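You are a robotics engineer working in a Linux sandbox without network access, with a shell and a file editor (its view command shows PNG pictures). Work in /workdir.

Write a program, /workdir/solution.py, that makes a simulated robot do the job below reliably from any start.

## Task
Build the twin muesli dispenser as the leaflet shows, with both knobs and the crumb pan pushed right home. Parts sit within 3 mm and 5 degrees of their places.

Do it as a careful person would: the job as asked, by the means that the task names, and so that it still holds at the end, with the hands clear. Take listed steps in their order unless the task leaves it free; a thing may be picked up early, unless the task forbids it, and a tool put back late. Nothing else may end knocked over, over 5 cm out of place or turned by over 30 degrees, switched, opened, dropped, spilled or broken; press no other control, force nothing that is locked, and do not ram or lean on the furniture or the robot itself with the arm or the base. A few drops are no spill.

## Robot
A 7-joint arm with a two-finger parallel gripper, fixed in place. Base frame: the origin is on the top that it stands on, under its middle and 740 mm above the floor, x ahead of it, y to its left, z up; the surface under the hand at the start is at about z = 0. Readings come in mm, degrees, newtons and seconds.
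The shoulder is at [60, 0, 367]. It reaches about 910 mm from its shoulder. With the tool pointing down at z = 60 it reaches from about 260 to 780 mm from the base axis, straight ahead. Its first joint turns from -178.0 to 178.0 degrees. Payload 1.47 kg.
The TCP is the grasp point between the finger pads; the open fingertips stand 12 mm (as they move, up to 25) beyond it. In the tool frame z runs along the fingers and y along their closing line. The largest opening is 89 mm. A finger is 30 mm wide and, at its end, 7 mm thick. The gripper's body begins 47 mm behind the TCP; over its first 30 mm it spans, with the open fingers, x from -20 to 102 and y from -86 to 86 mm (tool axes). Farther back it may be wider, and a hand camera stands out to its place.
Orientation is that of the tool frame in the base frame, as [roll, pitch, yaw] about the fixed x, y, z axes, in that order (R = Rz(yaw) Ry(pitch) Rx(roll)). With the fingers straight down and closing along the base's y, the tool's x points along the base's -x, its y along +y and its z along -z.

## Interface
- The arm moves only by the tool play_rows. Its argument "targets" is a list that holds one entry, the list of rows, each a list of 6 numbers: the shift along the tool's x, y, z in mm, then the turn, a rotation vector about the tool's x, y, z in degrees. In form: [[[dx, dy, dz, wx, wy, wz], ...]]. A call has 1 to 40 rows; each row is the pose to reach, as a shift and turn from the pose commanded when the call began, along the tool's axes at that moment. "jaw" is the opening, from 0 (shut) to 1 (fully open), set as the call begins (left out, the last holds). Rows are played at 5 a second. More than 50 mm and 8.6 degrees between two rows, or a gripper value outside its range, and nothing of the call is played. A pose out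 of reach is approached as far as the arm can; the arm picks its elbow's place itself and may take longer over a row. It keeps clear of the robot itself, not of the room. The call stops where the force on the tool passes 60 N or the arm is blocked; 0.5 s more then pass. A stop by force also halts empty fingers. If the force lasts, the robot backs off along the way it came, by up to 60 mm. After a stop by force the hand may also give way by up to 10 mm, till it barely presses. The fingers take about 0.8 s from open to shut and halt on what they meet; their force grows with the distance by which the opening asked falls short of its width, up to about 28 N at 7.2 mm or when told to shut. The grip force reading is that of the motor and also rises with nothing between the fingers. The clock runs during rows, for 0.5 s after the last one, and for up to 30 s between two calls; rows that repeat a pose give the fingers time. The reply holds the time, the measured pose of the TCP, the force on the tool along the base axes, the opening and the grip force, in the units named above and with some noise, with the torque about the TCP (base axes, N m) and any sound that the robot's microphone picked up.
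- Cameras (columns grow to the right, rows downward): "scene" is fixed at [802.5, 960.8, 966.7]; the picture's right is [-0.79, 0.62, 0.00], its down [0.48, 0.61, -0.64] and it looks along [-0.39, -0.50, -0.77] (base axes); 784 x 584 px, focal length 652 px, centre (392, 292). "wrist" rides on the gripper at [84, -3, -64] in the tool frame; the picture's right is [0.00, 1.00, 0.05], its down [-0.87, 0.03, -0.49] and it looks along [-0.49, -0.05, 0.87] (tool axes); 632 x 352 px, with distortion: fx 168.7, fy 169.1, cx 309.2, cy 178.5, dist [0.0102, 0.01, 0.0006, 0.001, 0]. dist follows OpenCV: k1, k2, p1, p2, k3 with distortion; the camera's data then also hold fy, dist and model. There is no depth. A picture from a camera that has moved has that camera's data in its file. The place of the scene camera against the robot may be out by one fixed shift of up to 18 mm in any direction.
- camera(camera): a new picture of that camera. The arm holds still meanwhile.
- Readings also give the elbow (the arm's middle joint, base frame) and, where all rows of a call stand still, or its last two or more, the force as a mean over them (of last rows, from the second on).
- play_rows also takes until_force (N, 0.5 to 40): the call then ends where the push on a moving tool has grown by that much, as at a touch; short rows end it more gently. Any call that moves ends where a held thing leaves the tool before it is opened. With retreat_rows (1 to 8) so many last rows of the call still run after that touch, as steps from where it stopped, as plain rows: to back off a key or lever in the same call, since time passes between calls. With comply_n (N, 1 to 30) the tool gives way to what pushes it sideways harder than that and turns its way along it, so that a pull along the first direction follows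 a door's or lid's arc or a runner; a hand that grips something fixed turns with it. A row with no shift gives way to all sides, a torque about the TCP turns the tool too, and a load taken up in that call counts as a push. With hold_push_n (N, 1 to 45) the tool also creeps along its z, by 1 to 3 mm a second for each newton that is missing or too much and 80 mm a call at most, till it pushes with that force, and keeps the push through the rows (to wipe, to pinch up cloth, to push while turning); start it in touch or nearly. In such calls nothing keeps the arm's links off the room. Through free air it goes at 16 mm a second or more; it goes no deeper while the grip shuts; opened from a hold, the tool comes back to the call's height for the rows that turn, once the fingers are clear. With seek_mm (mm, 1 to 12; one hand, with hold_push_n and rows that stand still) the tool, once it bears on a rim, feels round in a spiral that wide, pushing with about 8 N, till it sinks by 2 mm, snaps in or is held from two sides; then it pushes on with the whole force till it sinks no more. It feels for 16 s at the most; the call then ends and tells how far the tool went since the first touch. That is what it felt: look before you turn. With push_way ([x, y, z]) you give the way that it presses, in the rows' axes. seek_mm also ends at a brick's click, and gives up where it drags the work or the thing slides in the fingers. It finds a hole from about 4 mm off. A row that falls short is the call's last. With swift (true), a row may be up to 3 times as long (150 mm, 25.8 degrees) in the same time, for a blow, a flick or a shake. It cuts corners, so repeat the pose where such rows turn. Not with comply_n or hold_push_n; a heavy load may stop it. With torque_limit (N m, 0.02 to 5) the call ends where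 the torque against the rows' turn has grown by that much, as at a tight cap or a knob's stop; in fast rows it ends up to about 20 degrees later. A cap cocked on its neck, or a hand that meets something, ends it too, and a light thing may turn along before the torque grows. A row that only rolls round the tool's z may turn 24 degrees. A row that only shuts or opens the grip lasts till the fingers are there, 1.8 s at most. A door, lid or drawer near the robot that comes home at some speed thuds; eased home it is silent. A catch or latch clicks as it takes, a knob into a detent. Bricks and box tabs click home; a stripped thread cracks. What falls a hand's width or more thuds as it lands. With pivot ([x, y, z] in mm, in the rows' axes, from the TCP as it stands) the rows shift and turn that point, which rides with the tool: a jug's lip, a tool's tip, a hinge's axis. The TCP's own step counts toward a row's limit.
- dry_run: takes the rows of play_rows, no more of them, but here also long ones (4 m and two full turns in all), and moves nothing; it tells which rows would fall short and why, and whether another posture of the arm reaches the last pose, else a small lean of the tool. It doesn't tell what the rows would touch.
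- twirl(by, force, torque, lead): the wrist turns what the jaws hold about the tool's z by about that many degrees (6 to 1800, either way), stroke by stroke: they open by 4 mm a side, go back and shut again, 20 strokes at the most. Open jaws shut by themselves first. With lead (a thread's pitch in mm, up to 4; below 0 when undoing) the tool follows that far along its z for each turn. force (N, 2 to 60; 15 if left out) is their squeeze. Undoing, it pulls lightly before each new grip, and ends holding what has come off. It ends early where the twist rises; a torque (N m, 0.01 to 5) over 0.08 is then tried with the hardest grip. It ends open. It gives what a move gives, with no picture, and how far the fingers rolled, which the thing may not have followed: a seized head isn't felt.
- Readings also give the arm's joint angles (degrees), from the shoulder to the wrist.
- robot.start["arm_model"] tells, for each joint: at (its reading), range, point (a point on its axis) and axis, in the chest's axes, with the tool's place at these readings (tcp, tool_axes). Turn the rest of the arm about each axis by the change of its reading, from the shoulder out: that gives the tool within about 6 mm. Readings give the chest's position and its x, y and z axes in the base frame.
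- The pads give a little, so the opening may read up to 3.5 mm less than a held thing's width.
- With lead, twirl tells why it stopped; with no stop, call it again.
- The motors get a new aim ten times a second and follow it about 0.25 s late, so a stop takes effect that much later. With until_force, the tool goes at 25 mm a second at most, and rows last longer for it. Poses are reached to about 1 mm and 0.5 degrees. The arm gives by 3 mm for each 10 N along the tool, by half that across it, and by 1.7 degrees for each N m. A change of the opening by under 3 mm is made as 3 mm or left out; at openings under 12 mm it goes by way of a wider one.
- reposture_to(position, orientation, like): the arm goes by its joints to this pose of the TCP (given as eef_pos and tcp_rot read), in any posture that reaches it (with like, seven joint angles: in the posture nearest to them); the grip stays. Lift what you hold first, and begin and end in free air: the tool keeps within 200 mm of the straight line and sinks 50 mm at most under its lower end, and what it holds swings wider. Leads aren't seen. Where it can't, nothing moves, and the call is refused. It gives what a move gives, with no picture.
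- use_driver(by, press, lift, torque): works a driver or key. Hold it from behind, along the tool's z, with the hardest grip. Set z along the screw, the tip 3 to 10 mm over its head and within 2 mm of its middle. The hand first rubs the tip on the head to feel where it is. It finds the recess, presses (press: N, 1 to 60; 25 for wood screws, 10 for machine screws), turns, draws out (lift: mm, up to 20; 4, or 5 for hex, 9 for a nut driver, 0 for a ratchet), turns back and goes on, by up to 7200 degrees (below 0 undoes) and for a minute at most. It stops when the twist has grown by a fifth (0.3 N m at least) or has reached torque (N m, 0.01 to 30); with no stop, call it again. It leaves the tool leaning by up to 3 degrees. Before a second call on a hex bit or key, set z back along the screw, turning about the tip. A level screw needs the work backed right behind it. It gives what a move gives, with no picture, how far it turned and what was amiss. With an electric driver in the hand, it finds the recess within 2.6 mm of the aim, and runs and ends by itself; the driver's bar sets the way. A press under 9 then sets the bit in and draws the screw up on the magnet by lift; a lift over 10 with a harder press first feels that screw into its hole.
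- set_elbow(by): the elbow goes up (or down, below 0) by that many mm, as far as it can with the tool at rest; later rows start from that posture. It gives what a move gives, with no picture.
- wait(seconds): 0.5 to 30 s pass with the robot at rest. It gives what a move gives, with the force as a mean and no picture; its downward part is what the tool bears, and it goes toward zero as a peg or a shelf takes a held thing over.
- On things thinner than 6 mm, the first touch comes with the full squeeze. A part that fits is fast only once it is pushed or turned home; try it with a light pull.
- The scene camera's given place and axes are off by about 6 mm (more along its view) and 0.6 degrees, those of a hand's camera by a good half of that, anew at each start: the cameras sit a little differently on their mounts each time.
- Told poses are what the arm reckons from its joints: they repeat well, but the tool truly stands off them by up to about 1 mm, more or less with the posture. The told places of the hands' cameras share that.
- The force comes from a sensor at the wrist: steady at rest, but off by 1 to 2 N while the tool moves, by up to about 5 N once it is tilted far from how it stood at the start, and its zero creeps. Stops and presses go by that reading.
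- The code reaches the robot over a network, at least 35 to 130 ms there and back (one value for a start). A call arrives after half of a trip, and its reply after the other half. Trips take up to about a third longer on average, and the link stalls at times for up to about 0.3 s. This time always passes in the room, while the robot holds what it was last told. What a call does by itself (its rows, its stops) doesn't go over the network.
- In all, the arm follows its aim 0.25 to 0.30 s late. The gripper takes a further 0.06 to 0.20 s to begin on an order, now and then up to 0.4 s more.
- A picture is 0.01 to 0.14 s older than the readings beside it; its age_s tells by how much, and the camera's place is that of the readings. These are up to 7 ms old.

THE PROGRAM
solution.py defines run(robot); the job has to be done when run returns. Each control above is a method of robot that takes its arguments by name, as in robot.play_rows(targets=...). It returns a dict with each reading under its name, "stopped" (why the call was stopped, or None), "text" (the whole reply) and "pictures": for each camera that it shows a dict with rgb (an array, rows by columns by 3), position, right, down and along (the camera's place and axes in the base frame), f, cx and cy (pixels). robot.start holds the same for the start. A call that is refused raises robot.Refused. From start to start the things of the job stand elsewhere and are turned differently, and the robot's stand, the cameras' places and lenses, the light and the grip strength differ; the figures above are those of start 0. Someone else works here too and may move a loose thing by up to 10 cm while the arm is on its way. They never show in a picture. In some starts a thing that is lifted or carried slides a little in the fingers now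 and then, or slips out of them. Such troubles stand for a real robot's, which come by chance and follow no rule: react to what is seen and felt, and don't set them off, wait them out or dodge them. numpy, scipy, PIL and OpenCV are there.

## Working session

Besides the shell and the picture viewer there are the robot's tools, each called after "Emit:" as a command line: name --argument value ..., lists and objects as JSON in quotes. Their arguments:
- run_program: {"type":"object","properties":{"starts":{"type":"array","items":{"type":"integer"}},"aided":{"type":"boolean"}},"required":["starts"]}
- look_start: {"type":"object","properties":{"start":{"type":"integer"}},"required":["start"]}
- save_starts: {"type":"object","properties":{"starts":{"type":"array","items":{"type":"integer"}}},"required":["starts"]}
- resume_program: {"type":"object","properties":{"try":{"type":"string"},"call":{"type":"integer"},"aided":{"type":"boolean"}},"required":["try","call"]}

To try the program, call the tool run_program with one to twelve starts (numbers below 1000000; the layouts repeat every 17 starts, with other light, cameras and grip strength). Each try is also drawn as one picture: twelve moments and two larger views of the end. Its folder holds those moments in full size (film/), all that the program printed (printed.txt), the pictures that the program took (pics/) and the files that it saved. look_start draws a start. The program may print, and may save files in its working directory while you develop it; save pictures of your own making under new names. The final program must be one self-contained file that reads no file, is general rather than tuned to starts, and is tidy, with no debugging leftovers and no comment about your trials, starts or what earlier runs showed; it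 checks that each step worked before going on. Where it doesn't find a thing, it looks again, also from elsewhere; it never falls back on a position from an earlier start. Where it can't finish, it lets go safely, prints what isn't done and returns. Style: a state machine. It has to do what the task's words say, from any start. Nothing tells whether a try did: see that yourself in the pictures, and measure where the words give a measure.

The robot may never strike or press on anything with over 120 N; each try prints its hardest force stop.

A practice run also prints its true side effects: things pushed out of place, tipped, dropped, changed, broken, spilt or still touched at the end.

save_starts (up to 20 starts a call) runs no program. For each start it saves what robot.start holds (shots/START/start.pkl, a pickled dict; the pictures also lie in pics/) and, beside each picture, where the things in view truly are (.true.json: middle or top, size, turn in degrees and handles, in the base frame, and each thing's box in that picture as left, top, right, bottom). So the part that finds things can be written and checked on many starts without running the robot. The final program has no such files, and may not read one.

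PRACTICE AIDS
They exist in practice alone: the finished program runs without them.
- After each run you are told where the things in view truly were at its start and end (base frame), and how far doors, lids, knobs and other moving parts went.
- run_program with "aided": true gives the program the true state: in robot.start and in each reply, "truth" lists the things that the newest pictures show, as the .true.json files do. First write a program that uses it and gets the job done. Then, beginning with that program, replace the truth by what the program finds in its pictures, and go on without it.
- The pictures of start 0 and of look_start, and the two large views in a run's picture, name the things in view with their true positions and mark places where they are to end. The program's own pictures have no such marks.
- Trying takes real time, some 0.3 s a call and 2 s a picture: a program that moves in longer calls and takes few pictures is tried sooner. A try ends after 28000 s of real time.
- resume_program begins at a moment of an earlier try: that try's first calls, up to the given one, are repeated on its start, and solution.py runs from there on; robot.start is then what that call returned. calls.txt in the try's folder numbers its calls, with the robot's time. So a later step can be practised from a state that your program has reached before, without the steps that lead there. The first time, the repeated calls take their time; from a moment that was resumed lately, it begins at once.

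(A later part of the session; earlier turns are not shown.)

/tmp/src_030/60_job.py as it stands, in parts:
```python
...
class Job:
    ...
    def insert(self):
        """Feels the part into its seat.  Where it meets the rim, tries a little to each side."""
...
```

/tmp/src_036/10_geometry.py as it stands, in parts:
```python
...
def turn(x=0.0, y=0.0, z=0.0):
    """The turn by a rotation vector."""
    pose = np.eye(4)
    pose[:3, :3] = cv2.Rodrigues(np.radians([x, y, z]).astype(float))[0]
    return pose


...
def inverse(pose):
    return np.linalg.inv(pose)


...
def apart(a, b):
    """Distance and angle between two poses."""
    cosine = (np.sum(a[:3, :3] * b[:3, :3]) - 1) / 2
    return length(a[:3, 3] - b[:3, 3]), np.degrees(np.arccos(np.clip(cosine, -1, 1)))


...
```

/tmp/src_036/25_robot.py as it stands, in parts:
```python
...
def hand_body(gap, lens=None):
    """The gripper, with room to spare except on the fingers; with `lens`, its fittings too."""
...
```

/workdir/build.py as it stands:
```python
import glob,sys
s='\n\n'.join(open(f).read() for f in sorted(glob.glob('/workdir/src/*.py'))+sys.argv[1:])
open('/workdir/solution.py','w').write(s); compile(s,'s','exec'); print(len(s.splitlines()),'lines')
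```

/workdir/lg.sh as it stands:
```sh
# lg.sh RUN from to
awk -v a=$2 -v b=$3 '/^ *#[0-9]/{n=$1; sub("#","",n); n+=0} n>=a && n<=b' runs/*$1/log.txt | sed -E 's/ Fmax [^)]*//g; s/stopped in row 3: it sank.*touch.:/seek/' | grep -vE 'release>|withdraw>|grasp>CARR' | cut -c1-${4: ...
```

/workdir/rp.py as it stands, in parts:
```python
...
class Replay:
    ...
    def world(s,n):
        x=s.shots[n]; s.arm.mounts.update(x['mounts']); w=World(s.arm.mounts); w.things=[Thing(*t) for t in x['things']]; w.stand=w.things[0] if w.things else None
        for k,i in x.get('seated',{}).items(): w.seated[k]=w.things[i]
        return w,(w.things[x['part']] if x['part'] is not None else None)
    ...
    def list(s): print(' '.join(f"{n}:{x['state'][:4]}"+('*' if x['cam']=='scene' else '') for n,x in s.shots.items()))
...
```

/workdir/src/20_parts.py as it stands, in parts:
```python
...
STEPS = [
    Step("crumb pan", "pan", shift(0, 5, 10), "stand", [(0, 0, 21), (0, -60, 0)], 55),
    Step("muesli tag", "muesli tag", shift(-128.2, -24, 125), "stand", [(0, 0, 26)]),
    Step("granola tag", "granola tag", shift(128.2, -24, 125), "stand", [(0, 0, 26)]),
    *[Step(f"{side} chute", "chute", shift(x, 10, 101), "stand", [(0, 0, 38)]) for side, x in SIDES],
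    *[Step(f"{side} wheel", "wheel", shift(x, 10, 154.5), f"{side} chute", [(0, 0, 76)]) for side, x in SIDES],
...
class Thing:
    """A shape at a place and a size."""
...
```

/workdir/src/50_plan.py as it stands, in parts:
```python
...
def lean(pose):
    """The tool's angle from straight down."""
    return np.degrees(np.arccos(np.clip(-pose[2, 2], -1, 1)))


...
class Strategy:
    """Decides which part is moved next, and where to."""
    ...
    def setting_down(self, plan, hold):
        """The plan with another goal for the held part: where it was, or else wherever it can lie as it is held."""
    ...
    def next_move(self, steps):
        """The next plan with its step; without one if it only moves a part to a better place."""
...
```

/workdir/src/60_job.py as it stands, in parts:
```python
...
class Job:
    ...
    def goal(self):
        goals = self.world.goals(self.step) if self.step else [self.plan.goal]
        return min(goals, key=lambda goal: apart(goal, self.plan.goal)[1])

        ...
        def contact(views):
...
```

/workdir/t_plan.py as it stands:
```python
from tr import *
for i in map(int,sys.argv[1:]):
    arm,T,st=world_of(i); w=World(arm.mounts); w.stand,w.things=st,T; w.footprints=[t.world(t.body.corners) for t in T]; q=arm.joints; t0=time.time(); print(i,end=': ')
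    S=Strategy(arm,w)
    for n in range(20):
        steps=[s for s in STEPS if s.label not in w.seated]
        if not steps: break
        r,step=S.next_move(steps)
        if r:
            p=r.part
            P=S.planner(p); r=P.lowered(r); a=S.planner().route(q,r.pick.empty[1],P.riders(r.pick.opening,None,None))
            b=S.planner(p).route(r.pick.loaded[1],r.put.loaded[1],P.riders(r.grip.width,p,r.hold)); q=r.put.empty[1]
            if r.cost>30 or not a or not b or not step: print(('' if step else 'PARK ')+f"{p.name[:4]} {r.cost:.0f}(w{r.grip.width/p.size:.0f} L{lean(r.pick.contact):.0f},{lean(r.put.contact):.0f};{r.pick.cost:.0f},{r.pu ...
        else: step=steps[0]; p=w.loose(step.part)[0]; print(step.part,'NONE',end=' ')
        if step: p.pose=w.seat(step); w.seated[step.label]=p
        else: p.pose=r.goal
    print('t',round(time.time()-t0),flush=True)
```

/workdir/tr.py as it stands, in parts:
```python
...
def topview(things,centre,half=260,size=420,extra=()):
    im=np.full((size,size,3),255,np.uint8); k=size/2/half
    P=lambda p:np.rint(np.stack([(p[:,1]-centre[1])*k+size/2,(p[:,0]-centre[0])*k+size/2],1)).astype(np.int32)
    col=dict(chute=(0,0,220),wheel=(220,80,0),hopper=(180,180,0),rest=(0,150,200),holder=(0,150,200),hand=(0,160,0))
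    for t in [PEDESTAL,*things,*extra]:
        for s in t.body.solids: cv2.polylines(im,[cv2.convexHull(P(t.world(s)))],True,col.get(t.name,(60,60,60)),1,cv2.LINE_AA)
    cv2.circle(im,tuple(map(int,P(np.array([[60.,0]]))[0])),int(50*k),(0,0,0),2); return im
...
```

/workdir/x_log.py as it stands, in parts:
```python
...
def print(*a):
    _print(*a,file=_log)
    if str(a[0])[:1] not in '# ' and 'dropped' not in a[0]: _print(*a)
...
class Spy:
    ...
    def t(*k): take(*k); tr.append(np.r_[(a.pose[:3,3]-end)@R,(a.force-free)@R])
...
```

```bash
cd /workdir && cat src/20_parts.py src/40_arm.py
```

```text
# --------------------------------------------------------------------------
# The things on the table, at nominal size
# --------------------------------------------------------------------------

# A way to hold a part.  `frame` is the place between the pads (y: the closing
# line, z: along the fingers), about whose y the tool may lean.  `bites` are
# the lengths by which the fingertips may pass that place, the best first.  A
# `shallow` grip takes the edges of a flat thing with the pads' foremost corners.
Grip = namedtuple("Grip", "frame width bites cost shallow", defaults=[False])

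SAME, HALF_TURN, DOWN = np.eye(4), turn(z=180), turn(x=180)


class Shape:
    """One kind of thing.

    `twins` are the turns that leave it looking the same, `rests` the ways in
    which it can lie (the usual one first), and `hue` names its colour.  Other things
    can lie on its `ledges`, each given by its middle, half its width and half its depth.
    What tips over easily is given a wider `berth` by the hand.
    """

    def __init__(self, solids, spacing, twins=(SAME,), rests=(SAME,), grips=(), hue=None,
                 clear=False, ledges=(), berth=0):
        self.body = Body(solids)
        self.twins, self.grips, self.hue, self.clear, self.ledges = twins, grips, hue, clear, ledges
        self.rests = [shift(z=-carry(rest, self.body.corners)[:, 2].min())
                      @ shift(*-carry(rest, self.body.middle)[:2]) @ rest for rest in rests]
        self.outline = Outline(self.body, spacing)
        self.skin = self.body.skin(max(4.0, 1.4 * spacing))
        self.bounds = self.skin + berth * np.sign(self.skin - self.body.middle)
        cloud = np.random.default_rng(0).uniform(self.skin.min(0), self.skin.max(0), (600, 3))
        self.core = cloud[self.body.distance(cloud) < 0][:60]


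def stand_shape():
    solids = [box(-160, 160, -85, 85, 0, 8.5), box(-160, 160, 61, 71.5, 8.5, 111.6),
              box(-160, 160, -35, -7, 111.6, 125), box(-160, 160, 27, 71.5, 111.6, 125),
              box(-48, 48, -7, 27, 111.6, 125)]
    for side in (-1, 1):
        solids += [box(side * 88, side * 160, -7, 27, 111.6, 125),
                   box(side * 106.7, side * 112.7, -85, 58, 8.5, 16.5)]
        solids += [wall + (side * 128.2, -24, 0)
                   for wall in walls((28.7, 5.6, 125), (28.7, 5.6, 137), 3)]
    return Shape(solids, 4, ledges=[((0, 18, 125), 160, 53), ((0, 0, 8.5), 160, 85)])


def pan_shape():
    rim = loft(oblong(104, 54, 4.5), oblong(100, 50, 4.5), oblong(105, 55, 14), oblong(102.5, 52.5, 14))
    solids = [box(-104, 104, -54, 54, 0, 4.5), box(-25, 25, -54.5, -50.5, 2, 36.3)]
    solids += [rim[rim[:, axis] * side > 0] for axis in (0, 1) for side in (-1, 1)]
    return Shape(solids, 2.5, grips=[Grip(shift(0, -52.5, 27) @ DOWN, 4, (10, 4), 0)])


def tag_shape(hue):
    solids = [loft(oblong(24, 1.2, 0), oblong(25, 2, 2), oblong(25, 2, 45))]
    grips = [Grip(shift(x, 0, 38) @ DOWN, 4, (15, 8, 3), abs(x)) for x in (0, -12, 12, -24, 24)]
    grips += [Grip(shift(z=35) @ turn(z=90) @ DOWN, 50, (10,), 30)]
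    grips += [Grip(shift(0, 4, z) @ turn(x=90) @ turn(z=90), 50, (4,), 40 + abs(z - 34), True) for z in (34, 40, 22, 8)]
    grips += [Grip(shift(x, 4, 22.5) @ turn(x=90), 45, (4,), 60 + abs(x), True) for x in (0, -18, 18)]
    return Shape(solids, 1.5, (SAME, HALF_TURN), (SAME, turn(x=90)), grips, hue, berth=2.5)


def chute_shape():
    solids = [loft(oblong(17.4, 14.4, 0), oblong(19.4, 16.4, 3), oblong(19.4, 16.4, 24)),
              box(-28, 28, -23, 23, 24, 27)]
    for side in (-1, 1):
        solids += [box(side * 25, side * 28, -23, 23, 24, 94), box(-28, 28, side * 20, side * 23, 24, 45.5)]
        solids += [box(end * 8.6, end * 28, side * 20, side * 23, 45.5, 94) for end in (-1, 1)]
    grips = [Grip(shift(z=76) @ turn(z=90) @ DOWN, 56, (16, 6, -4), 0), Grip(shift(z=76) @ DOWN, 46, (16, 6, -4), 3)]
    grips += [Grip(shift(26.5, 0, 86) @ turn(z=90) @ DOWN, 3, (10, 4), 20),
              Grip(shift(0, 21.5, 86) @ DOWN, 3, (10, 4), 20)]
    return Shape(solids, 2, (SAME, HALF_TURN), (SAME, turn(x=90), turn(y=90), DOWN), grips, "red")


def wheel_shape():
    """Its axle lies along y."""
    solids = [carry(turn(x=90), loft(circle(8, -28), circle(8, 28)))]
    solids += [carry(turn(y=angle), box(-22.5, 22.5, -18.5, 18.5, -1.5, 1.5)) for angle in (0, 60, 120)]
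    twins = [turn(y=angle) @ end for angle in range(0, 360, 60) for end in (SAME, HALF_TURN)]
    grips = [Grip(DOWN, 56, (11, 8), 0), Grip(turn(x=90), 40.5, (11,), 15), Grip(turn(z=90) @ DOWN, 45, (11,), 20)]
    return Shape(solids, 2, twins, (SAME, turn(x=90)), grips, "blue")


def knob_shape():
    """Its shaft points along y, from the outer face of its head."""
    shaft = carry(turn(z=30), loft(circle(4.6, 24, 6), circle(4.6, 67, 6), circle(2.7, 72, 6)))
    solids = [loft(circle(9, 0), circle(9, 0.8)), loft(circle(15.5, 0.8), circle(15.5, 24)), shaft]
    grips = [Grip(shift(y=y) @ turn(y=roll) @ turn(z=90) @ DOWN, 31.5, (9, 5), cost + abs(roll) / 10)
             for roll in (0, -15, 15, 30) for y, cost in ((1, 0), (12, 10))]
    return Shape([carry(turn(x=-90), solid) for solid in solids], 1.5,
                 [turn(y=angle) for angle in range(0, 360, 60)], (SAME, turn(x=90)), grips, "dark")


def hopper_shape():
    solids = [box(-24.4, 24.4, -19.4, 19.4, 0, 17), loft(oblong(24.4, 19.4, 17), oblong(55, 42.5, 48.5))]
    solids += walls((55, 42.5, 48.5), (55, 42.5, 149), 3)
    grips = [Grip(shift(x, 41, 134) @ DOWN, 3, (15, 6), abs(x) / 3) for x in (0, -20, 20)]
    grips += [Grip(shift(53.5, y, 134) @ turn(z=90) @ DOWN, 3, (15, 6), 4 + abs(y) / 3) for y in (0, -12, 12)]
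    grips += [Grip(shift(z=-4) @ turn(z=angle), width, (11, 6), 20) for angle, width in ((0, 38.8), (90, 48.8))]
    return Shape(solids, 2.5, (SAME, HALF_TURN), (SAME, turn(x=90), turn(y=90), DOWN), grips, clear=True)


def lid_shape():
    solids = [loft(oblong(49.3, 36.8, 0), oblong(51.3, 38.8, 2), oblong(51.3, 38.8, 8)),
              box(-57, 57, -44.5, 44.5, 8, 11),
              loft(circle(6, 11), circle(6, 22)), loft(circle(11, 22), circle(11, 33))]
    grips = [Grip(shift(z=27.5) @ turn(z=angle) @ DOWN, 22, (11, 5), 0) for angle in range(0, 180, 15)]
    return Shape(solids, 2, (SAME, HALF_TURN), grips=grips, ledges=[((0, 0, 11), 57, 44)])


def rest_shape():
    solids = [box(-56.5, 56.5, -40, 40, 0, 6), box(-53.2, -25.2, 19.2, 28.4, 6, 17),
              box(-53.2, -44.2, 19.2, 28.4, 17, 23), box(-34.2, -25.2, 19.2, 28.4, 17, 23)]
    solids += [wall + (25.7, -20.3, 0) for wall in walls((28.6, 5.6, 6), (28.6, 5.6, 18), 3)]
    return Shape(solids, 3, hue="wood", ledges=[((0, 0, 6), 60, 44)])


def holder_shape():
    solids = [box(-50, 50, -40, 40, 0, 5.5)] + walls((35.5, 30.8, 5.5), (35.5, 30.8, 23), 10.3)
    return Shape(solids, 3, (SAME, HALF_TURN), (SAME, DOWN), hue="wood")


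def leaflet_shape():
    board = loft(oblong(221.5, 1.5, 0) + (0, -100, 0), oblong(221.5, 1.5, 280) + (0, 50, 0))
    return Shape([box(-221.5, 221.5, -101.5, 101.5, 0, 3), board], 8)


SHAPES = {
    "stand": stand_shape(), "pan": pan_shape(),
    "muesli tag": tag_shape("green"), "granola tag": tag_shape("orange"),
    "chute": chute_shape(), "wheel": wheel_shape(), "knob": knob_shape(),
    "hopper": hopper_shape(), "lid": lid_shape(), "rest": rest_shape(), "holder": holder_shape(),
    "leaflet": leaflet_shape(),
}

# The leaflet's steps.  Each part has its `seat` on the stand (x: to the right as
# seen from the front, y: to the back) and goes `into` another.  Where the hand has
# no room at the seat, it sets the part down `short` of it, to the front.  The
# `legs` lead from there out into the open; the part comes in along them.
Step = namedtuple("Step", "label part seat into legs short", defaults=[0])
SIDES = (("left", -68), ("right", 68))
STEPS = [
    Step("crumb pan", "pan", shift(0, 5, 10), "stand", [(0, 0, 21), (0, -60, 0)], 55),
    Step("muesli tag", "muesli tag", shift(-128.2, -24, 125), "stand", [(0, 0, 26)]),
    Step("granola tag", "granola tag", shift(128.2, -24, 125), "stand", [(0, 0, 26)]),
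    *[Step(f"{side} chute", "chute", shift(x, 10, 101), "stand", [(0, 0, 38)]) for side, x in SIDES],
    *[Step(f"{side} wheel", "wheel", shift(x, 10, 154.5), f"{side} chute", [(0, 0, 76)]) for side, x in SIDES],
    *[Step(f"{side} knob", "knob", shift(x, -40.5, 154.5), f"{side} wheel", [(0, -57, 0)]) for side, x in SIDES],
    *[Step(f"{side} hopper", "hopper", shift(x, 10, 181), f"{side} chute", [(0, 0, 28)]) for side, x in SIDES],
    *[Step(f"{side} lid", "lid", shift(x, 10, 322), f"{side} hopper", [(0, 0, 22)]) for side, x in SIDES],
]
# The parts that are pushed home, and the point on each that takes the push.
PUSH_POINTS = {"pan": (0, -54.5, 20), "knob": (0, 0, 0)}


class Thing:
    """A shape at a place and a size."""

    def __init__(self, name, pose, size=1.0, body=None, askew=False):
        self.name, self.pose, self.size = name, pose, size
        self.shape = SHAPES.get(name)
        self.body = body or self.shape.body
        self.askew = askew  # whether it leans on something, rather than lying in one of its ways
        self.views, self.score = [], 0  # the best pictures of it at this place, and how well they show it

    def at(self, pose):
        return Thing(self.name, pose, self.size, self.body, self.askew)

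    def world(self, points):
        return carry(self.pose, np.asarray(points, float) * self.size)

    def local(self, points):
        return carry(inverse(self.pose), points) / self.size

    def frame(self, nominal):
        """Where a pose that is given on the nominal shape lies."""
        return self.pose @ shift(*nominal[:3, 3] * (self.size - 1)) @ nominal

    @property
    def middle(self):
        return self.world(self.body.middle)

    @property
    def foot(self):
        return self.world(self.body.corners)[:, 2].min()

    def hides(self, points, eye):
        """Which of the points it hides from the eye."""
        rays, middle = unit(points - eye), self.middle - eye
        near = length(middle - (rays @ middle)[:, None] * rays) < self.body.radius * self.size
        index = np.flatnonzero(near)
        for first in range(0, len(index), 4000):
            batch = index[first:first + 4000]
            near[batch] = self.body.hides(self.local(points[batch]), self.local(eye))
        return near
# --------------------------------------------------------------------------
# Moving the arm
# --------------------------------------------------------------------------

class Stuck(Exception):
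    """A move that cannot be made, or was cut short."""


def pose_of(reply):
    pose = shift(*reply["eef_pos"])
    pose[:3, :3] = Rotation.from_euler("xyz", reply["tcp_rot"], degrees=True).as_matrix()
    return pose


class Arm:
    """The robot's controls.  `pose` is where the tool is, `aim` where it was told to be."""

    def __init__(self, robot):
        self.robot = robot
        self.take(robot.start, pose_of(robot.start))
        self.chain = Chain(robot.start)
        lens = carry(inverse(self.pose), robot.start["pictures"]["wrist"]["position"])
        self.lens = tuple(lens.round())
        self.mounts = {"wrist": np.eye(4), "scene": np.eye(4)}

    def take(self, reply, aim):
        """Keeps a call's readings, and raises Stuck if it did not get to its aim."""
        self.pose, self.joints = pose_of(reply), np.array(reply["joint angles"], float)
        self.gap, self.force = reply["finger_gap"], np.array(reply["force"], float)
        self.aim = aim
        if reply["stopped"] or max(apart(aim, self.pose)) > 8:
            if reply["stopped"] or length(self.force) < 12:  # or else the arm only gives
                self.aim = self.pose
            raise Stuck(reply["stopped"] or "the arm fell short")

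    def rows(self, poses):
        steps = [inverse(self.aim) @ pose for pose in poses]
        return [[step[:3, 3].tolist() + turn_vector(step).tolist() for step in steps]]

    def trace(self, poses, **options):
        """Goes through the poses, one a row."""
        poses = poses + poses[-1:]
        for first in range(0, len(poses), 40):
            batch = poses[first:first + 40]
            self.take(self.robot.play_rows(targets=self.rows(batch), **options), batch[-1])

    def move(self, target, step=30.0, **options):
        """Goes straight to the target, `step` mm a row."""
        self.trace(between(self.aim, target, step), **options)

    def move_by(self, offset, step=30.0, **options):
        self.move(shift(*offset) @ self.aim, step, **options)

    def inch(self, offset, arrived):
        """Repeats a tiny step, a limited number of times, until `arrived()` holds."""
        for _ in range(16):
            if not arrived():
                self.move_by(offset)

    def settle(self, target):
        """Goes the last bit to the target, making up for the play in the joints."""
        for _ in range(3):
            if max(apart(target, self.pose)) > 0.35:
                self.move(target @ inverse(self.pose) @ self.aim, 6)

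    def swing(self, joints, pose=None):
        """Goes by the joints to a posture, in legs that are short enough to be foreseen."""
        pose = self.chain.place(joints)[0] if pose is None else pose
        stops, last = [(joints, pose)], self.joints
        while stops:
            joints, pose = stops[-1]
            stride = np.abs((joints - last) / (55, 55, 55, 55, 60, 60, 130)).max()
            if stride < 1:
                angles = Rotation.from_matrix(pose[:3, :3]).as_euler("xyz", degrees=True)
                try:
                    self.take(self.robot.reposture_to(position=pose[:3, 3].tolist(),
                                                      orientation=angles.tolist(), like=joints.tolist()), pose)
                    last = stops.pop()[0]
                    continue
                except self.robot.Refused:
                    if stride < 0.15:
                        self.move(pose)
                        last = stops.pop()[0]
                        continue
            halfway = (joints + last) / 2
            stops.append((halfway, self.chain.place(halfway)[0]))

    def seek(self, way):
        """Presses lightly along `way` and feels round until the held part sinks in."""
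        reply = self.robot.play_rows(targets=self.rows([self.aim] * 3), hold_push_n=5, seek_mm=4,
                                     push_way=(way @ self.aim[:3, :3]).tolist())
        self.take({**reply, "stopped": None}, pose_of(reply))

    def open_to(self, gap):
        """Sets the opening and waits for the fingers."""
        self.trace([self.aim] * 5, jaw=float(np.clip(gap / WIDEST, 0, 1)))

    def look(self, camera):
        """A new picture, with the parts of the robot that may be in its way."""
        parts = [Thing("hand", self.pose, body=hand_body(round(self.gap))), PEDESTAL]
        limbs = [rod(self.chain.shoulder * (1, 1, 0.4), self.chain.shoulder, 65)]
        if camera == "scene":
            parts[0].body = hand_body(round(self.gap), self.lens)
            limbs += [rod(*limb) for limb in self.chain.limbs(self.joints)]
        parts.append(Thing("arm", SAME, body=Body(limbs)))
        return View(self.robot.camera(camera=camera)["pictures"][camera], camera, self.mounts, parts)
```

```bash
cat /tmp/bash_jobs.1000/bba0d426dd86/stdout /tmp/bash_jobs.1000/bba0d426dd86/stderr
```

```text
34: whe64 whe57 hop50 hop46 kno57 kno57 mue53 gra54 [] | rivals hop24 t 124
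36: whe60 whe59 hop52 hop41 kno60 kno55 mue65 gra48(5,3) [] | rivals hop35 kno26 t 116
38: whe56 whe53 hop52 hop37 kno50 kno50 mue37 gra41 [] | rivals hop30 kno36 t 104
42: whe56 whe51 res49 hop47 hop46 kno47 kno45 mue34 gra32 [] | rivals hop28 t 116
47: whe58 whe54 lea75(1730,999) hol74(752,180) hop54(1,48) hop45 kno59 kno54 mue57 gra50 [] | rivals hop31 mue25 t 103
49: whe62 whe57 hop49 hop40 kno56 kno49 mue51 gra59 [] | rivals hop28 t 99
38: whe57 whe53 res48 hop53 hop36 kno50 kno48 mue32 gra40 [] | rivals hop30 t 106
35: whe59 whe58 hop52 hop41 kno71 kno59 mue51 gra49 [] | rivals t 155
37: whe64 whe58 hop46 hop46 kno51 kno51 mue51 gra51 [] | rivals hop31 kno28 t 108
39: whe60 whe54 hop51 hop42 kno62 kno56 mue49 gra44 [] | rivals hop29 gra34 t 111
46: whe52 whe49 lea79(1730,999) hol82(717,180) hop50 hop37(10,1) kno52 kno50 mue51 gra40 [] | rivals hop27 t 115
48: whe56 whe56 hop50 hop43 kno66 kno56 mue42 gra53 [] | rivals t 104
50: whe62 whe56 hop50 hop44 kno60 kno58 mue42 gra43 [] | rivals hop29 gra27 t 97
39: whe60 whe52 hop49 hop43 kno58 kno57 mue51 gra43 [] | rivals hop31 gra33 t 103

real	13m20.494s
user	24m48.426s
sys	0m3.183s
```

```bash
cd /workdir && export OMP_NUM_THREADS=1 OPENBLAS_NUM_THREADS=1 && (python3 t_plan.py 3 4 0 > /tmp/p0.txt 2>&1 & python3 t_plan.py 8 13 > /tmp/p1.txt 2>&1; wait; cat /tmp/p0.txt /tmp/p1.txt)
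```

```text
3: chut 41(w56 L30,30;21,5 j5 -24) [23] PARK whee 34(w45 L15,15;1,1 j5 -5) [21] knob 37(w32 L0,0;14,22 j5 0) [11] t 50
4: PARK lid 26(w22 L30,30;0,3 j5 -1) [12] PARK whee 87(w56 L21,15;34,2 j5 24) [12] knob 32(w32 L0,0;7,25 j5 0) [11] PARK knob 39(w32 L15,15;25,3 j5 11) [12] hopp 58(w3 L60,30;7,2 j5 -7) [22] t 80
0: PARK lid 27(w22 L30,30;1,3 j5 -5) [13] chut 38(w56 L30,30;20,3 j5 -25) [33] whee 42(w56 L15,15;7,16 j5 25) [22] t 54
8: PARK hopp 55(w49 L15,0;2,1 j5 2) [11] PARK lid 50(w22 L45,45;5,4 j5 64) [12] PARK whee 37(w45 L15,15;10,4 j5 -31) [33] hopp 55(w3 L60,30;4,1 j5 46) [13] t 82
13: PARK hopp 21(w39 L0,0;0,1 j5 -0) [11] chut 49(w3 L15,15;23,3 j5 38) [23] whee 44(w56 L15,15;7,17 j5 41) [22] hopp 51(w3 L45,45;5,2 j5 -44) [22] t 112
```

```bash
cd /workdir && cat tr.py t_mc.py && sh lg.sh 037_start76 130 175 220
```

```text
from dev import *
NAMES={'crumb pan':'pan','paddle wheel':'wheel','portion knob':'knob','hopper lid':'lid','dispenser stand':'stand','parts rest':'rest','hopper holder':'holder'}
def true_thing(t,size):
    n=NAMES.get(t['name'],t['name'])
    if n not in SHAPES: return None
    R=turn(z=t['yaw'])
    if n=='leaflet': size=t['size'][0]/443
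    if n=='hopper' and t['tilt']>45:
        h=t['foot_top_z'][1]-t['foot_top_z'][0]; R=R@(turn(x=-90) if h<98*size else turn(y=90))
    if n=='holder' and t['tilt']>100: R=R@DOWN
    return Thing(n,shift(*t['centre'])@R@shift(*-SHAPES[n].body.middle*size),size)
def truths(lists):
    T={}
    for l in lists:
        for t in l or []: T[(t['name'],round(t['centre'][0]/30),round(t['centre'][1]/30))]=t
    size=[t for t in T.values() if 'stand' in t['name']][0]['size'][0]/320
    out=[]
    for t in T.values():
        x=true_thing(t,size)
        if x and not any(o.name==x.name and length(o.middle-x.middle)<10 for o in out): out.append(x)
    return out
class Fake:
    def camera(s,camera): return dict(pictures={camera:s.pic})
def load(run):
    D=pickle.load(open(f'runs/{run}/survey.pkl','rb')); r=Fake(); r.start=D['start']; arm=Arm(r); V=[]
    for s in D['shots']:
        arm.pose,arm.joints,arm.gap,r.pic=s['pose'],s['joints'],s['gap'],s['pic']; V.append(arm.look(s['cam']))
    T=[s['truth'] for s in D['shots']]
    return arm,V,truths(T) if any(T) else None
def err(t,T):
    c=[x for x in T if x.name==t.name]
    if not c: return np.full(3,999.),999
    x=min(c,key=lambda x:length(x.middle-t.middle))
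    return t.middle-x.middle,min(apart(t.pose@w,x.pose)[1] for w in t.shape.twins)
def loadw(run):
    arm,V,T=load(run); L,m=pickle.load(open(f'runs/{run}/world.pkl','rb')); arm.mounts.update(m)
    w=World(arm.mounts); w.things=[Thing(*x) for x in L]; w.stand=w.things[0]; return arm,V,T,w
def patch(v,t,size=150,pad=1.25):
    p=v.project(t.middle)[0]; r=max(length(v.project(t.world(t.body.corners))[0]-p).max()*pad,8); k=size/2/r
    return cv2.warpAffine(v.rgb[:,:,::-1],np.array([[k,0,size/2-k*p[0]],[0,k,size/2-k*p[1]]]),(size,size),flags=cv2.INTER_CUBIC)
def topview(things,centre,half=260,size=420,extra=()):
    im=np.full((size,size,3),255,np.uint8); k=size/2/half
    P=lambda p:np.rint(np.stack([(p[:,1]-centre[1])*k+size/2,(p[:,0]-centre[0])*k+size/2],1)).astype(np.int32)
    col=dict(chute=(0,0,220),wheel=(220,80,0),hopper=(180,180,0),rest=(0,150,200),holder=(0,150,200),hand=(0,160,0))
    for t in [PEDESTAL,*things,*extra]:
        for s in t.body.solids: cv2.polylines(im,[cv2.convexHull(P(t.world(s)))],True,col.get(t.name,(60,60,60)),1,cv2.LINE_AA)
    cv2.circle(im,tuple(map(int,P(np.array([[60.,0]]))[0])),int(50*k),(0,0,0),2); return im
def world_of(i):
    g=sorted(glob.glob(f'runs/*_start{i}/survey.pkl'))
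    if g: arm,V,T=load(g[0].split('/')[1])
    else:
        r=Fake(); r.start=pickle.load(open(f'runs/021_start{i+34}/log.pkl','rb'))['start']; arm=Arm(r)
        T=[Thing(*x) for x in pickle.load(open(f'runs/021_start{i+34}/world.pkl','rb'))[0]]
    st=[t for t in T if t.name=='stand'][0]
    for t in T:
        if i%17==8 and t.name=='hopper' and t.pose[2,2]<.5: t.pose=shift(*t.middle)@HALF_TURN@shift(*-t.middle)@t.pose
    if not any(t.name=='leaflet' for t in T): T.append(Thing('leaflet',st.pose@shift(378,289),1))
    return arm,T,st
"""t_mc.py half kind n : shove or topple a part at its turn, and see whether there is a plan"""
from tr import *
def case(i,k,kind,seed):
    arm,T,st=world_of(i); w=World(arm.mounts); w.stand,w.things=st,T; w.footprints=[t.world(t.body.corners) for t in T]
    name=kind.rstrip('!'); g=np.random.default_rng([i,k,seed]); parts=w.named(name); part=parts[k%len(parts)]
    for s in STEPS:
        if s.part==name: break
        p=w.loose(s.part)[0]; p.pose=w.seat(s); w.seated[s.label]=p
    hull=ConvexHull(np.vstack(w.footprints)[:,:2]).equations
    for _ in range(600):
        d=turn(z=g.uniform(0,360))[:3,0]*g.uniform(30,100 if kind==name else 60 if _<300 else 130)
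        if kind==name: pose=shift(*d)@part.pose
        else: pose=shift(*(part.middle+d)[:2],w.table)@turn(z=g.uniform(0,360))@part.at(SAME).frame(part.shape.rests[1+(g.random()<.25)])
        t=part.at(pose)
        if all(overlap(t,o)<-3 or overlap(t,o)==0 for o in w.others(part)+[PEDESTAL]) and (hull[:,:2]@t.middle[:2]+hull[:,2]).max()<0: break
    part.pose=pose; return arm,w,part
def play(arm,w,part):
    S=Strategy(arm,w); S.cleared=[p.pose for p in w.named('lid','hopper')]; o=[]
    for n in range(5):
        steps=[s for s in STEPS if s.label not in w.seated]
        if not steps or steps[0].part!=part.name: return o
        r,step=S.next_move(steps)
        if not r: return o+['NONE']
        o.append(('' if step else 'PARK ')+f"{r.part.name[:4]} {r.cost:.0f}(w{r.grip.width:.0f} L{lean(r.pick.contact):.0f},{lean(r.put.contact):.0f})")
        if step: r.part.pose=w.seat(step); w.seated[step.label]=r.part
        else: r.part.pose=r.goal
    return o+['NONE']
if __name__=='__main__':
  for seed in range(int(sys.argv[3])):
    for i in range(17):
        k=int(sys.argv[1]); arm,w,part=case(i,k,sys.argv[2],seed); t0=time.process_time()
        d=f"r{length(part.middle[:2]):.0f} mouth{wrap(np.degrees(np.arctan2(part.pose[1,2],part.pose[0,2]))-arm.chain.bearing(part.middle)):.0f}"
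        print(i,k,seed,d,*play(arm,w,part),'t%.0f'%(time.process_time()-t0),flush=True)
#133 push>CHEC  stand[0.4,-0.5,-0.2|58] creep(0.5)
#135 check>CHOO  stand[-0.3,0.1,0.1|68] seated[1,-0.9,1.2,1.8,-0.5,-0.4|54]
#135 choose>APPR == park hopper cost 61 w48 lean 21,15  cpu25
#146 approach>GRAS  hopp[-0.1,0,0|46] hopp[-0.2,-0.1,-0.1|38] hopp[0.1,0.1,0.1|28] cpu9
    #154 play_rows stopped in row 16: the force on the tool changed by as much as was ask  F [-0.2, -0.1, -1.6]
#154 carry>None  held[-1,5.9,-7.3|15] stand[-0.2,-0.2,-0.1|66]
CARRY: stopped in row 16: the force on the tool changed by as much as was asked; the commanded pose now lies on the row's line, as far along as the tool got
#156 recover>CARR  
    #160 play_rows stopped in row 17: the force on the tool changed by as much as was ask  F [-0.5, -0.4, -1.4]
#160 carry>None  held[0.6,0,-7.3|17] stand[0.2,0.1,0|66]
CARRY: stopped in row 17: the force on the tool changed by as much as was asked; the commanded pose now lies on the row's line, as far along as the tool got
    #162 play_rows stopped in row 7: the held thing left the tool; the commanded pose is   F [-0.7, -0.1, 0.6]
#162 recover>None  
RECOVER: stopped in row 7: the held thing left the tool; the commanded pose is now the measured one
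#163 recover>SEAR  
```

```bash
cd /workdir && export OMP_NUM_THREADS=1 OPENBLAS_NUM_THREADS=1 && cat > /tmp/t1.py <<'E'
import sys; sys.path.insert(0,'/workdir')
from rp import *
R=Replay('037_start76'); R.list()
w,p=R.world(140); w.footprints=[t.world(t.body.corners) for t in R.world(60)[0].things]; w.scene_known=True
S=Strategy(R.arm,w); steps=[s for s in STEPS if s.label not in w.seated]
t0=time.time(); plan,step=S.next_move(steps); print(plan.cost,plan.part.name,step,time.time()-t0, 'skew',apart(plan.take,plan.hold)[1])
print('part',plan.part.pose.round(2), 'pick',plan.pick.contact.round(2))
for sw in (0,20,50,85):
    t0=time.time(); hold=plan.hold@turn(y=sw); q=S.setting_down(plan,hold); print(sw,q.goal[:3,2].round(2),q.goal[:3,3].round(),lean(q.put.contact).round(),q.put is plan.pick,round(time.time()-t0))
ims=[topview(w.things,plan.part.middle,300,600,[Thing('hand',plan.pick.contact,body=hand_body(60,R.arm.lens))])]
cv2.imwrite('v/a.png',ims[0])
E
python3 /tmp/t1.py
```

```text
2:surv* 5:surv 7:surv 9:surv 11:surv 13:surv 20:surv 27:surv 29:surv 31:surv 34:surv 37:surv 38:surv* 40:surv 42:surv 44:surv 47:surv 48:surv* 53:sear 56:sear 57:sear* 60:sear 62:sear 63:sear* 65:sear 67:sear 68:sear* 70:sear 72:sear 73:sear* 76:appr 77:appr* 79:appr 85:appr 90:carr 91:carr* 94:carr 95:carr* 110:with 132:push 134:chec 135:chec* 138:appr 139:appr* 141:appr 142:appr* 145:appr 146:appr* 152:carr 153:carr* 158:carr 159:carr* 167:sear 169:sear 171:sear 173:sear 176:sear 178:sear 179:sear* 181:sear 183:sear 185:sear 187:sear 188:sear* 191:sear 193:sear 194:sear* 198:appr 199:appr* 205:sear 211:sear 213:sear 215:sear 218:sear 221:sear 222:sear* 224:sear 226:sear 228:sear 230:sear 231:sear* 234:sear 236:sear 237:sear* 241:appr 242:appr* 244:appr 250:appr 259:carr 260:carr* 265:carr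 266:carr* 271:carr 272:carr* 281:carr 282:carr* 284:carr 285:carr* 310:with 312:chec 313:chec*Traceback (most recent call last):
  File "/tmp/t1.py", line 4, in <module>
    w,p=R.world(140); w.footprints=[t.world(t.body.corners) for t in R.world(60)[0].things]; w.scene_known=True
        ~~~~~~~^^^^^
  File "/workdir/rp.py", line 10, in world
    x=s.shots[n]; s.arm.mounts.update(x['mounts']); w=World(s.arm.mounts); w.things=[Thing(*t) for t in x['things']]; w.stand=w.things[0] if w.things else None
      ~~~~~~~^^^
KeyError: 140
```

```bash
cd /workdir && export OMP_NUM_THREADS=1 OPENBLAS_NUM_THREADS=1 && sed -i 's/R.world(140)/R.world(138)/; s/; R.list()//' /tmp/t1.py && python3 /tmp/t1.py
```

```text
60.52245583925413 hopper None 23.386608600616455 skew 14.99999999999997
part [[ -0.67   0.    -0.74 692.52]
 [ -0.74  -0.     0.67 453.02]
 [  0.     1.     0.    33.92]
 [  0.     0.     0.     1.  ]] pick [[  0.72  -0.6    0.36 691.1 ]
 [ -0.65  -0.76   0.03 450.09]
 [  0.26  -0.25  -0.93  45.2 ]
 [  0.     0.     0.     1.  ]]
0 [ 0. -1.  0.] [570.  25.  34.] 15.0 False 2
20 [-0.74  0.67  0.  ] [693. 453.  34.] 21.0 True 3
50 [-0.74  0.67  0.  ] [693. 453.  34.] 21.0 True 3
85 [-0.74  0.67  0.  ] [693. 453.  34.] 21.0 True 3
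```

View /workdir/v/a.png

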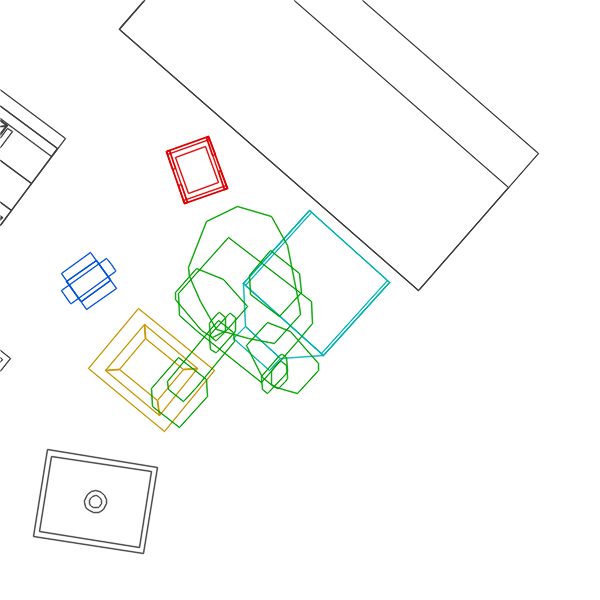

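```bash
cd /workdir && export OMP_NUM_THREADS=1 OPENBLAS_NUM_THREADS=1 && cat > /tmp/t1.py <<'E'
import sys; sys.path.insert(0,'/workdir')
from rp import *
import t_mc
R=Replay('037_start76')
w,p=R.world(138); w.footprints=[t.world(t.body.corners) for t in R.world(60)[0].things]; w.scene_known=True
S=Strategy(R.arm,w); steps=[s for s in STEPS if s.label not in w.seated]
t0=time.time(); plan,step=S.next_move(steps); print(plan.cost,plan.part.name,step,time.time()-t0, 'skew',apart(plan.take,plan.hold)[1])
for sw in (-10,-25,-40,-55,-70,-85):
    t0=time.time(); hold=plan.hold@turn(y=sw); q=S.setting_down(plan,hold); print(sw,'axis z at pick',(plan.pick.contact@inverse(hold))[2,2].round(2),q.goal[:3,2].round(2),q.goal[:3,3].round(),lean(q.put.contact).round(),q.put is plan.pick,round(time.time()-t0))
plan.part.pose=q.goal
for k in range(2):
    t0=time.time(); plan,step=S.next_move(steps); print(plan.cost,plan.part.name,step and step.label,time.time()-t0,plan.goal[:3,2],lean(plan.pick.contact),lean(plan.put.contact)); plan.part.pose=plan.goal
E
python3 /tmp/t1.py
```

```text
60.52245583925413 hopper None 21.415557622909546 skew 14.99999999999997
-10 axis z at pick -0.18 [ 0. -1.  0.] [570.  25.  34.] 5.0 False 2
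-25 axis z at pick -0.42 [ 0. -1.  0.] [570.  25.  34.] 10.0 False 2
-40 axis z at pick -0.63 [0.71 0.71 0.  ] [546. -96.  34.] 25.0 False 2
-55 axis z at pick -0.8 [0. 1. 0.] [ 562. -165.   34.] 40.0 False 2
-70 axis z at pick -0.91 [ 0. -0. -1.] [586. -60. 138.] 35.0 False 2
-85 axis z at pick -0.97 [ 0. -0. -1.] [586. -60. 138.] 20.0 False 2
71.41222841499919 hopper None 20.680747509002686 [-0.71 -0.71  0.  ] 59.999999999999986 30.000000000000004
50.383181789164205 lid None 9.837941646575928 [0. 0. 1.] 45.0 45.0
```

```bash
cd /workdir && python3 build.py x_log.py && cp -r src /tmp/src_038
```

```text
2425 lines
```

Emit:
run_program --starts '[76,68,69,98]' --aided true

```text
start 76: the program ran to its end; ended at 1398 s after 844 calls; force stops 0; side effects: mu holder b was pushed out of place; picture: runs/038_start76/film.png
truly, at the start (base frame, mm): crumb pan middle [598.0, -23.0, 10.0], turned 40.0 degrees; muesli tag middle [277.0, -396.0, 20.0], turned 11.0 degrees; chute middle [295.0, 153.0, 38.0], turned -62.0 degrees; paddle wheel middle [259.0, -75.0, 12.0], turned 25.0 degrees; portion knob middle [449.0, -245.0, 14.0], turned 79.0 degrees; hopper middle [144.0, -306.0, 65.0], turned -44.0 degrees; hopper lid middle [694.0, 140.0, 8.0], turned -129.0 degrees; granola tag middle [472.0, -189.0, 20.0], turned 78.0 degrees; chute middle [507.0, 397.0, 38.0], turned -161.0 degrees; paddle wheel middle [618.0, 289.0, 12.0], turned 35.0 degrees; portion knob middle [223.0, -397.0, 14.0], turned 12.0 degrees; hopper middle [638.0, 501.0, 34.0], turned -132.0 degrees; hopper lid middle [839.0, 296.0, 8.0], turned 81.0 degrees; dispenser stand middle [449.0, 90.0, 59.0], turned 53.0 degrees; leaflet middle [431.0, 526.0, 117.0],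 turned 49.0 degrees; hopper holder middle [706.0, 352.0, 3.0], turned 50.0 degrees
truly, at the end (base frame, mm): crumb pan middle [444.0, 97.0, 20.0], turned 54.0 degrees; muesli tag middle [392.0, -21.0, 137.0], turned 54.0 degrees; chute middle [401.0, 45.0, 138.0], turned -126.0 degrees; paddle wheel middle [399.0, 46.0, 144.0], turned 54.0 degrees; portion knob middle [413.0, 36.0, 144.0], turned 54.0 degrees; hopper middle [479.0, 154.0, 243.0], turned -127.0 degrees; hopper lid middle [694.0, 140.0, 8.0], turned -129.0 degrees; granola tag middle [541.0, 180.0, 137.0], turned 54.0 degrees; chute middle [479.0, 153.0, 138.0], turned -126.0 degrees; paddle wheel middle [478.0, 154.0, 144.0], turned 54.0 degrees; portion knob middle [491.0, 145.0, 144.0], turned 54.0 degrees; hopper middle [702.0, 503.0, 34.0], turned -148.0 degrees; hopper lid middle [839.0, 296.0, 8.0], turned 81.0 degrees; leaflet middle [431.0, 526.0, 117.0], turned 49.0 degrees; hopper holder middle [674.0, 298.0, 3.0], turned 26.0 degrees; dispenser stand middle [448.0, 93.0, 59.0], turned 54.0 degrees
CARRY: the held thing left the tool; the commanded pose is now the measured one
APPROACH: something has been moved
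CHOOSE: there is no way to take the hopper
CHOOSE: there is no way to take the hopper
CHOOSE: there is no way to take the hopper
Not fitted: left hopper, left lid, right lid
END mem 822

start 68: the program ran to its end; ended at 1087 s after 824 calls; force stops 0; side effects: none; picture: runs/038_start68/film.png
truly, at the start (base frame, mm): crumb pan middle [487.0, 317.0, 18.0], turned 94.0 degrees; muesli tag middle [508.0, 535.0, 29.0], turned -99.0 degrees; chute middle [187.0, 66.0, 48.0], turned 81.0 degrees; paddle wheel middle [311.0, 96.0, 20.0], turned 88.0 degrees; portion knob middle [404.0, -4.0, 22.0], turned -13.0 degrees; hopper middle [279.0, -138.0, 76.0], turned 178.0 degrees; hopper lid middle [491.0, 124.0, 16.0], turned -84.0 degrees; granola tag middle [454.0, -48.0, 29.0], turned 166.0 degrees; chute middle [152.0, 374.0, 48.0], turned -112.0 degrees; paddle wheel middle [370.0, 565.0, 20.0], turned 113.0 degrees; portion knob middle [471.0, 473.0, 22.0], turned 86.0 degrees; hopper middle [364.0, 784.0, 76.0], turned 178.0 degrees; hopper lid middle [526.0, 645.0, 16.0], turned 0.0 degrees; dispenser stand middle [300.0, 313.0, 70.0], turned 84.0 degrees; parts rest middle [476.0, 512.0, 11.0], turned 86.0 degrees; hopper holder middle [307.0, 656.0, 11.0], turned 60.0 degrees
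truly, at the end (base frame, mm): crumb pan middle [295.0, 313.0, 28.0], turned 84.0 degrees; muesli tag middle [310.0, 180.0, 151.0], turned -96.0 degrees; chute middle [297.0, 384.0, 151.0], turned 83.0 degrees; paddle wheel middle [296.0, 383.0, 158.0], turned -97.0 degrees; portion knob middle [312.0, 381.0, 158.0], turned 83.0 degrees; hopper middle [297.0, 384.0, 261.0], turned -97.0 degrees; hopper lid middle [296.0, 383.0, 347.0], turned -97.0 degrees; granola tag middle [338.0, 440.0, 151.0], turned 84.0 degrees; chute middle [281.0, 245.0, 151.0], turned -97.0 degrees; paddle wheel middle [281.0, 244.0, 158.0], turned 83.0 degrees; portion knob middle [298.0, 243.0, 158.0], turned 83.0 degrees; hopper middle [281.0, 244.0, 261.0], turned -97.0 degrees; hopper lid middle [281.0, 244.0, 347.0], turned 84.0 degrees
The dispenser is built.
END mem 653

start 69: the program ran to its end; ended at 1095 s after 775 calls; force stops 0; side effects: none; picture: runs/038_start69/film.png
truly, at the start (base frame, mm): crumb pan middle [521.0, 262.0, 10.0], turned 84.0 degrees; muesli tag middle [511.0, 504.0, 21.0], turned 98.0 degrees; chute middle [145.0, 339.0, 39.0], turned 88.0 degrees; paddle wheel middle [396.0, 54.0, 13.0], turned 83.0 degrees; portion knob middle [474.0, 2.0, 14.0], turned 95.0 degrees; hopper middle [225.0, -8.0, 76.0], turned -89.0 degrees; hopper lid middle [385.0, -168.0, 9.0], turned 120.0 degrees; granola tag middle [508.0, 59.0, 21.0], turned 66.0 degrees; chute middle [256.0, 613.0, 39.0], turned 76.0 degrees; paddle wheel middle [418.0, 533.0, 13.0], turned 81.0 degrees; portion knob middle [506.0, 421.0, 14.0], turned 99.0 degrees; hopper middle [371.0, 763.0, 67.0], turned 2.0 degrees; hopper lid middle [542.0, 678.0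, 9.0], turned 35.0 degrees; dispenser stand middle [336.0, 313.0, 61.0], turned 84.0 degrees; leaflet middle [68.0, 641.0, 123.0], turned 85.0 degrees; hopper holder middle [361.0, 646.0, 4.0], turned 99.0 degrees
truly, at the end (base frame, mm): crumb pan middle [331.0, 315.0, 20.0], turned 84.0 degrees; muesli tag middle [348.0, 184.0, 140.0], turned 84.0 degrees; chute middle [332.0, 381.0, 140.0], turned 85.0 degrees; paddle wheel middle [331.0, 382.0, 147.0], turned 85.0 degrees; portion knob middle [347.0, 380.0, 147.0], turned 85.0 degrees; hopper middle [332.0, 381.0, 247.0], turned 85.0 degrees; hopper lid middle [332.0, 381.0, 331.0], turned 84.0 degrees; granola tag middle [373.0, 437.0, 140.0], turned 84.0 degrees; chute middle [319.0, 246.0, 140.0], turned 85.0 degrees; paddle wheel middle [319.0, 246.0, 147.0], turned 84.0 degrees; portion knob middle [335.0, 244.0, 147.0], turned 84.0 degrees; hopper middle [319.0, 246.0, 247.0], turned 85.0 degrees; hopper lid middle [319.0, 246.0, 331.0], turned -96.0 degrees
The dispenser is built.
END mem 631

start 98: the program ran to its end; ended at 1912 s after 1202 calls; force stops 0; side effects: none; picture: runs/038_start98/film.png
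truly, at the start (base frame, mm): 
truly, at the end (base frame, mm): crumb pan middle [384.0, -6.0, 22.0], turned 50.0 degrees; muesli tag middle [321.0, -123.0, 146.0], turned -130.0 degrees; chute middle [332.0, -52.0, 147.0], turned -130.0 degrees; paddle wheel middle [265.0, -186.0, 14.0], turned 46.0 degrees; portion knob middle [350.0, -361.0, 16.0], turned 45.0 degrees; hopper middle [39.0, -433.0, 50.0], turned -84.0 degrees; hopper lid middle [256.0, -415.0, 10.0], turned 61.0 degrees; granola tag middle [489.0, 82.0, 147.0], turned -130.0 degrees; chute middle [422.0, 57.0, 147.0], turned -130.0 degrees; paddle wheel middle [331.0, -51.0, 154.0], turned 50.0 degrees; portion knob middle [612.0, 3.0, 16.0], turned 31.0 degrees; hopper middle [649.0, 404.0, 71.0], turned 109.0 degrees; hopper lid middle [699.0, 260.0, 10.0], turned 143.0 degrees; parts rest middle [380.0, -334.0, 5.0], turned 45.0 degrees; dispenser stand middle [385.0, -5.0, 64.0], turned 50.0 degrees
GRASP: the fingers did not close on the pan
GRASP: the fingers did not close on the pan
GRASP: the fingers did not close on the pan
GRASP: stopped in row 3: the held thing left the tool; the commanded pose is now the measured one
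GRASP: the fingers did not close on the pan
GRASP: the fingers did not close on the pan
GRASP: stopped in row 3: the held thing left the tool; the commanded pose is now the measured one
the left wheel does not sit right
the left wheel does not sit right
APPROACH: the wheel is gone
LOWER: the wheel does not go in
LOWER: the wheel does not go in
LOWER: the wheel does not go in
LOWER: the wheel does not go in
Not fitted: left wheel, right wheel, left knob, right knob, left hopper, right hopper, left lid, right lid
END crumb pan[-1.4,-5,-0.2;0,0] muesli tag[1.1,-1.6,0.2;0,6] mem 812
```

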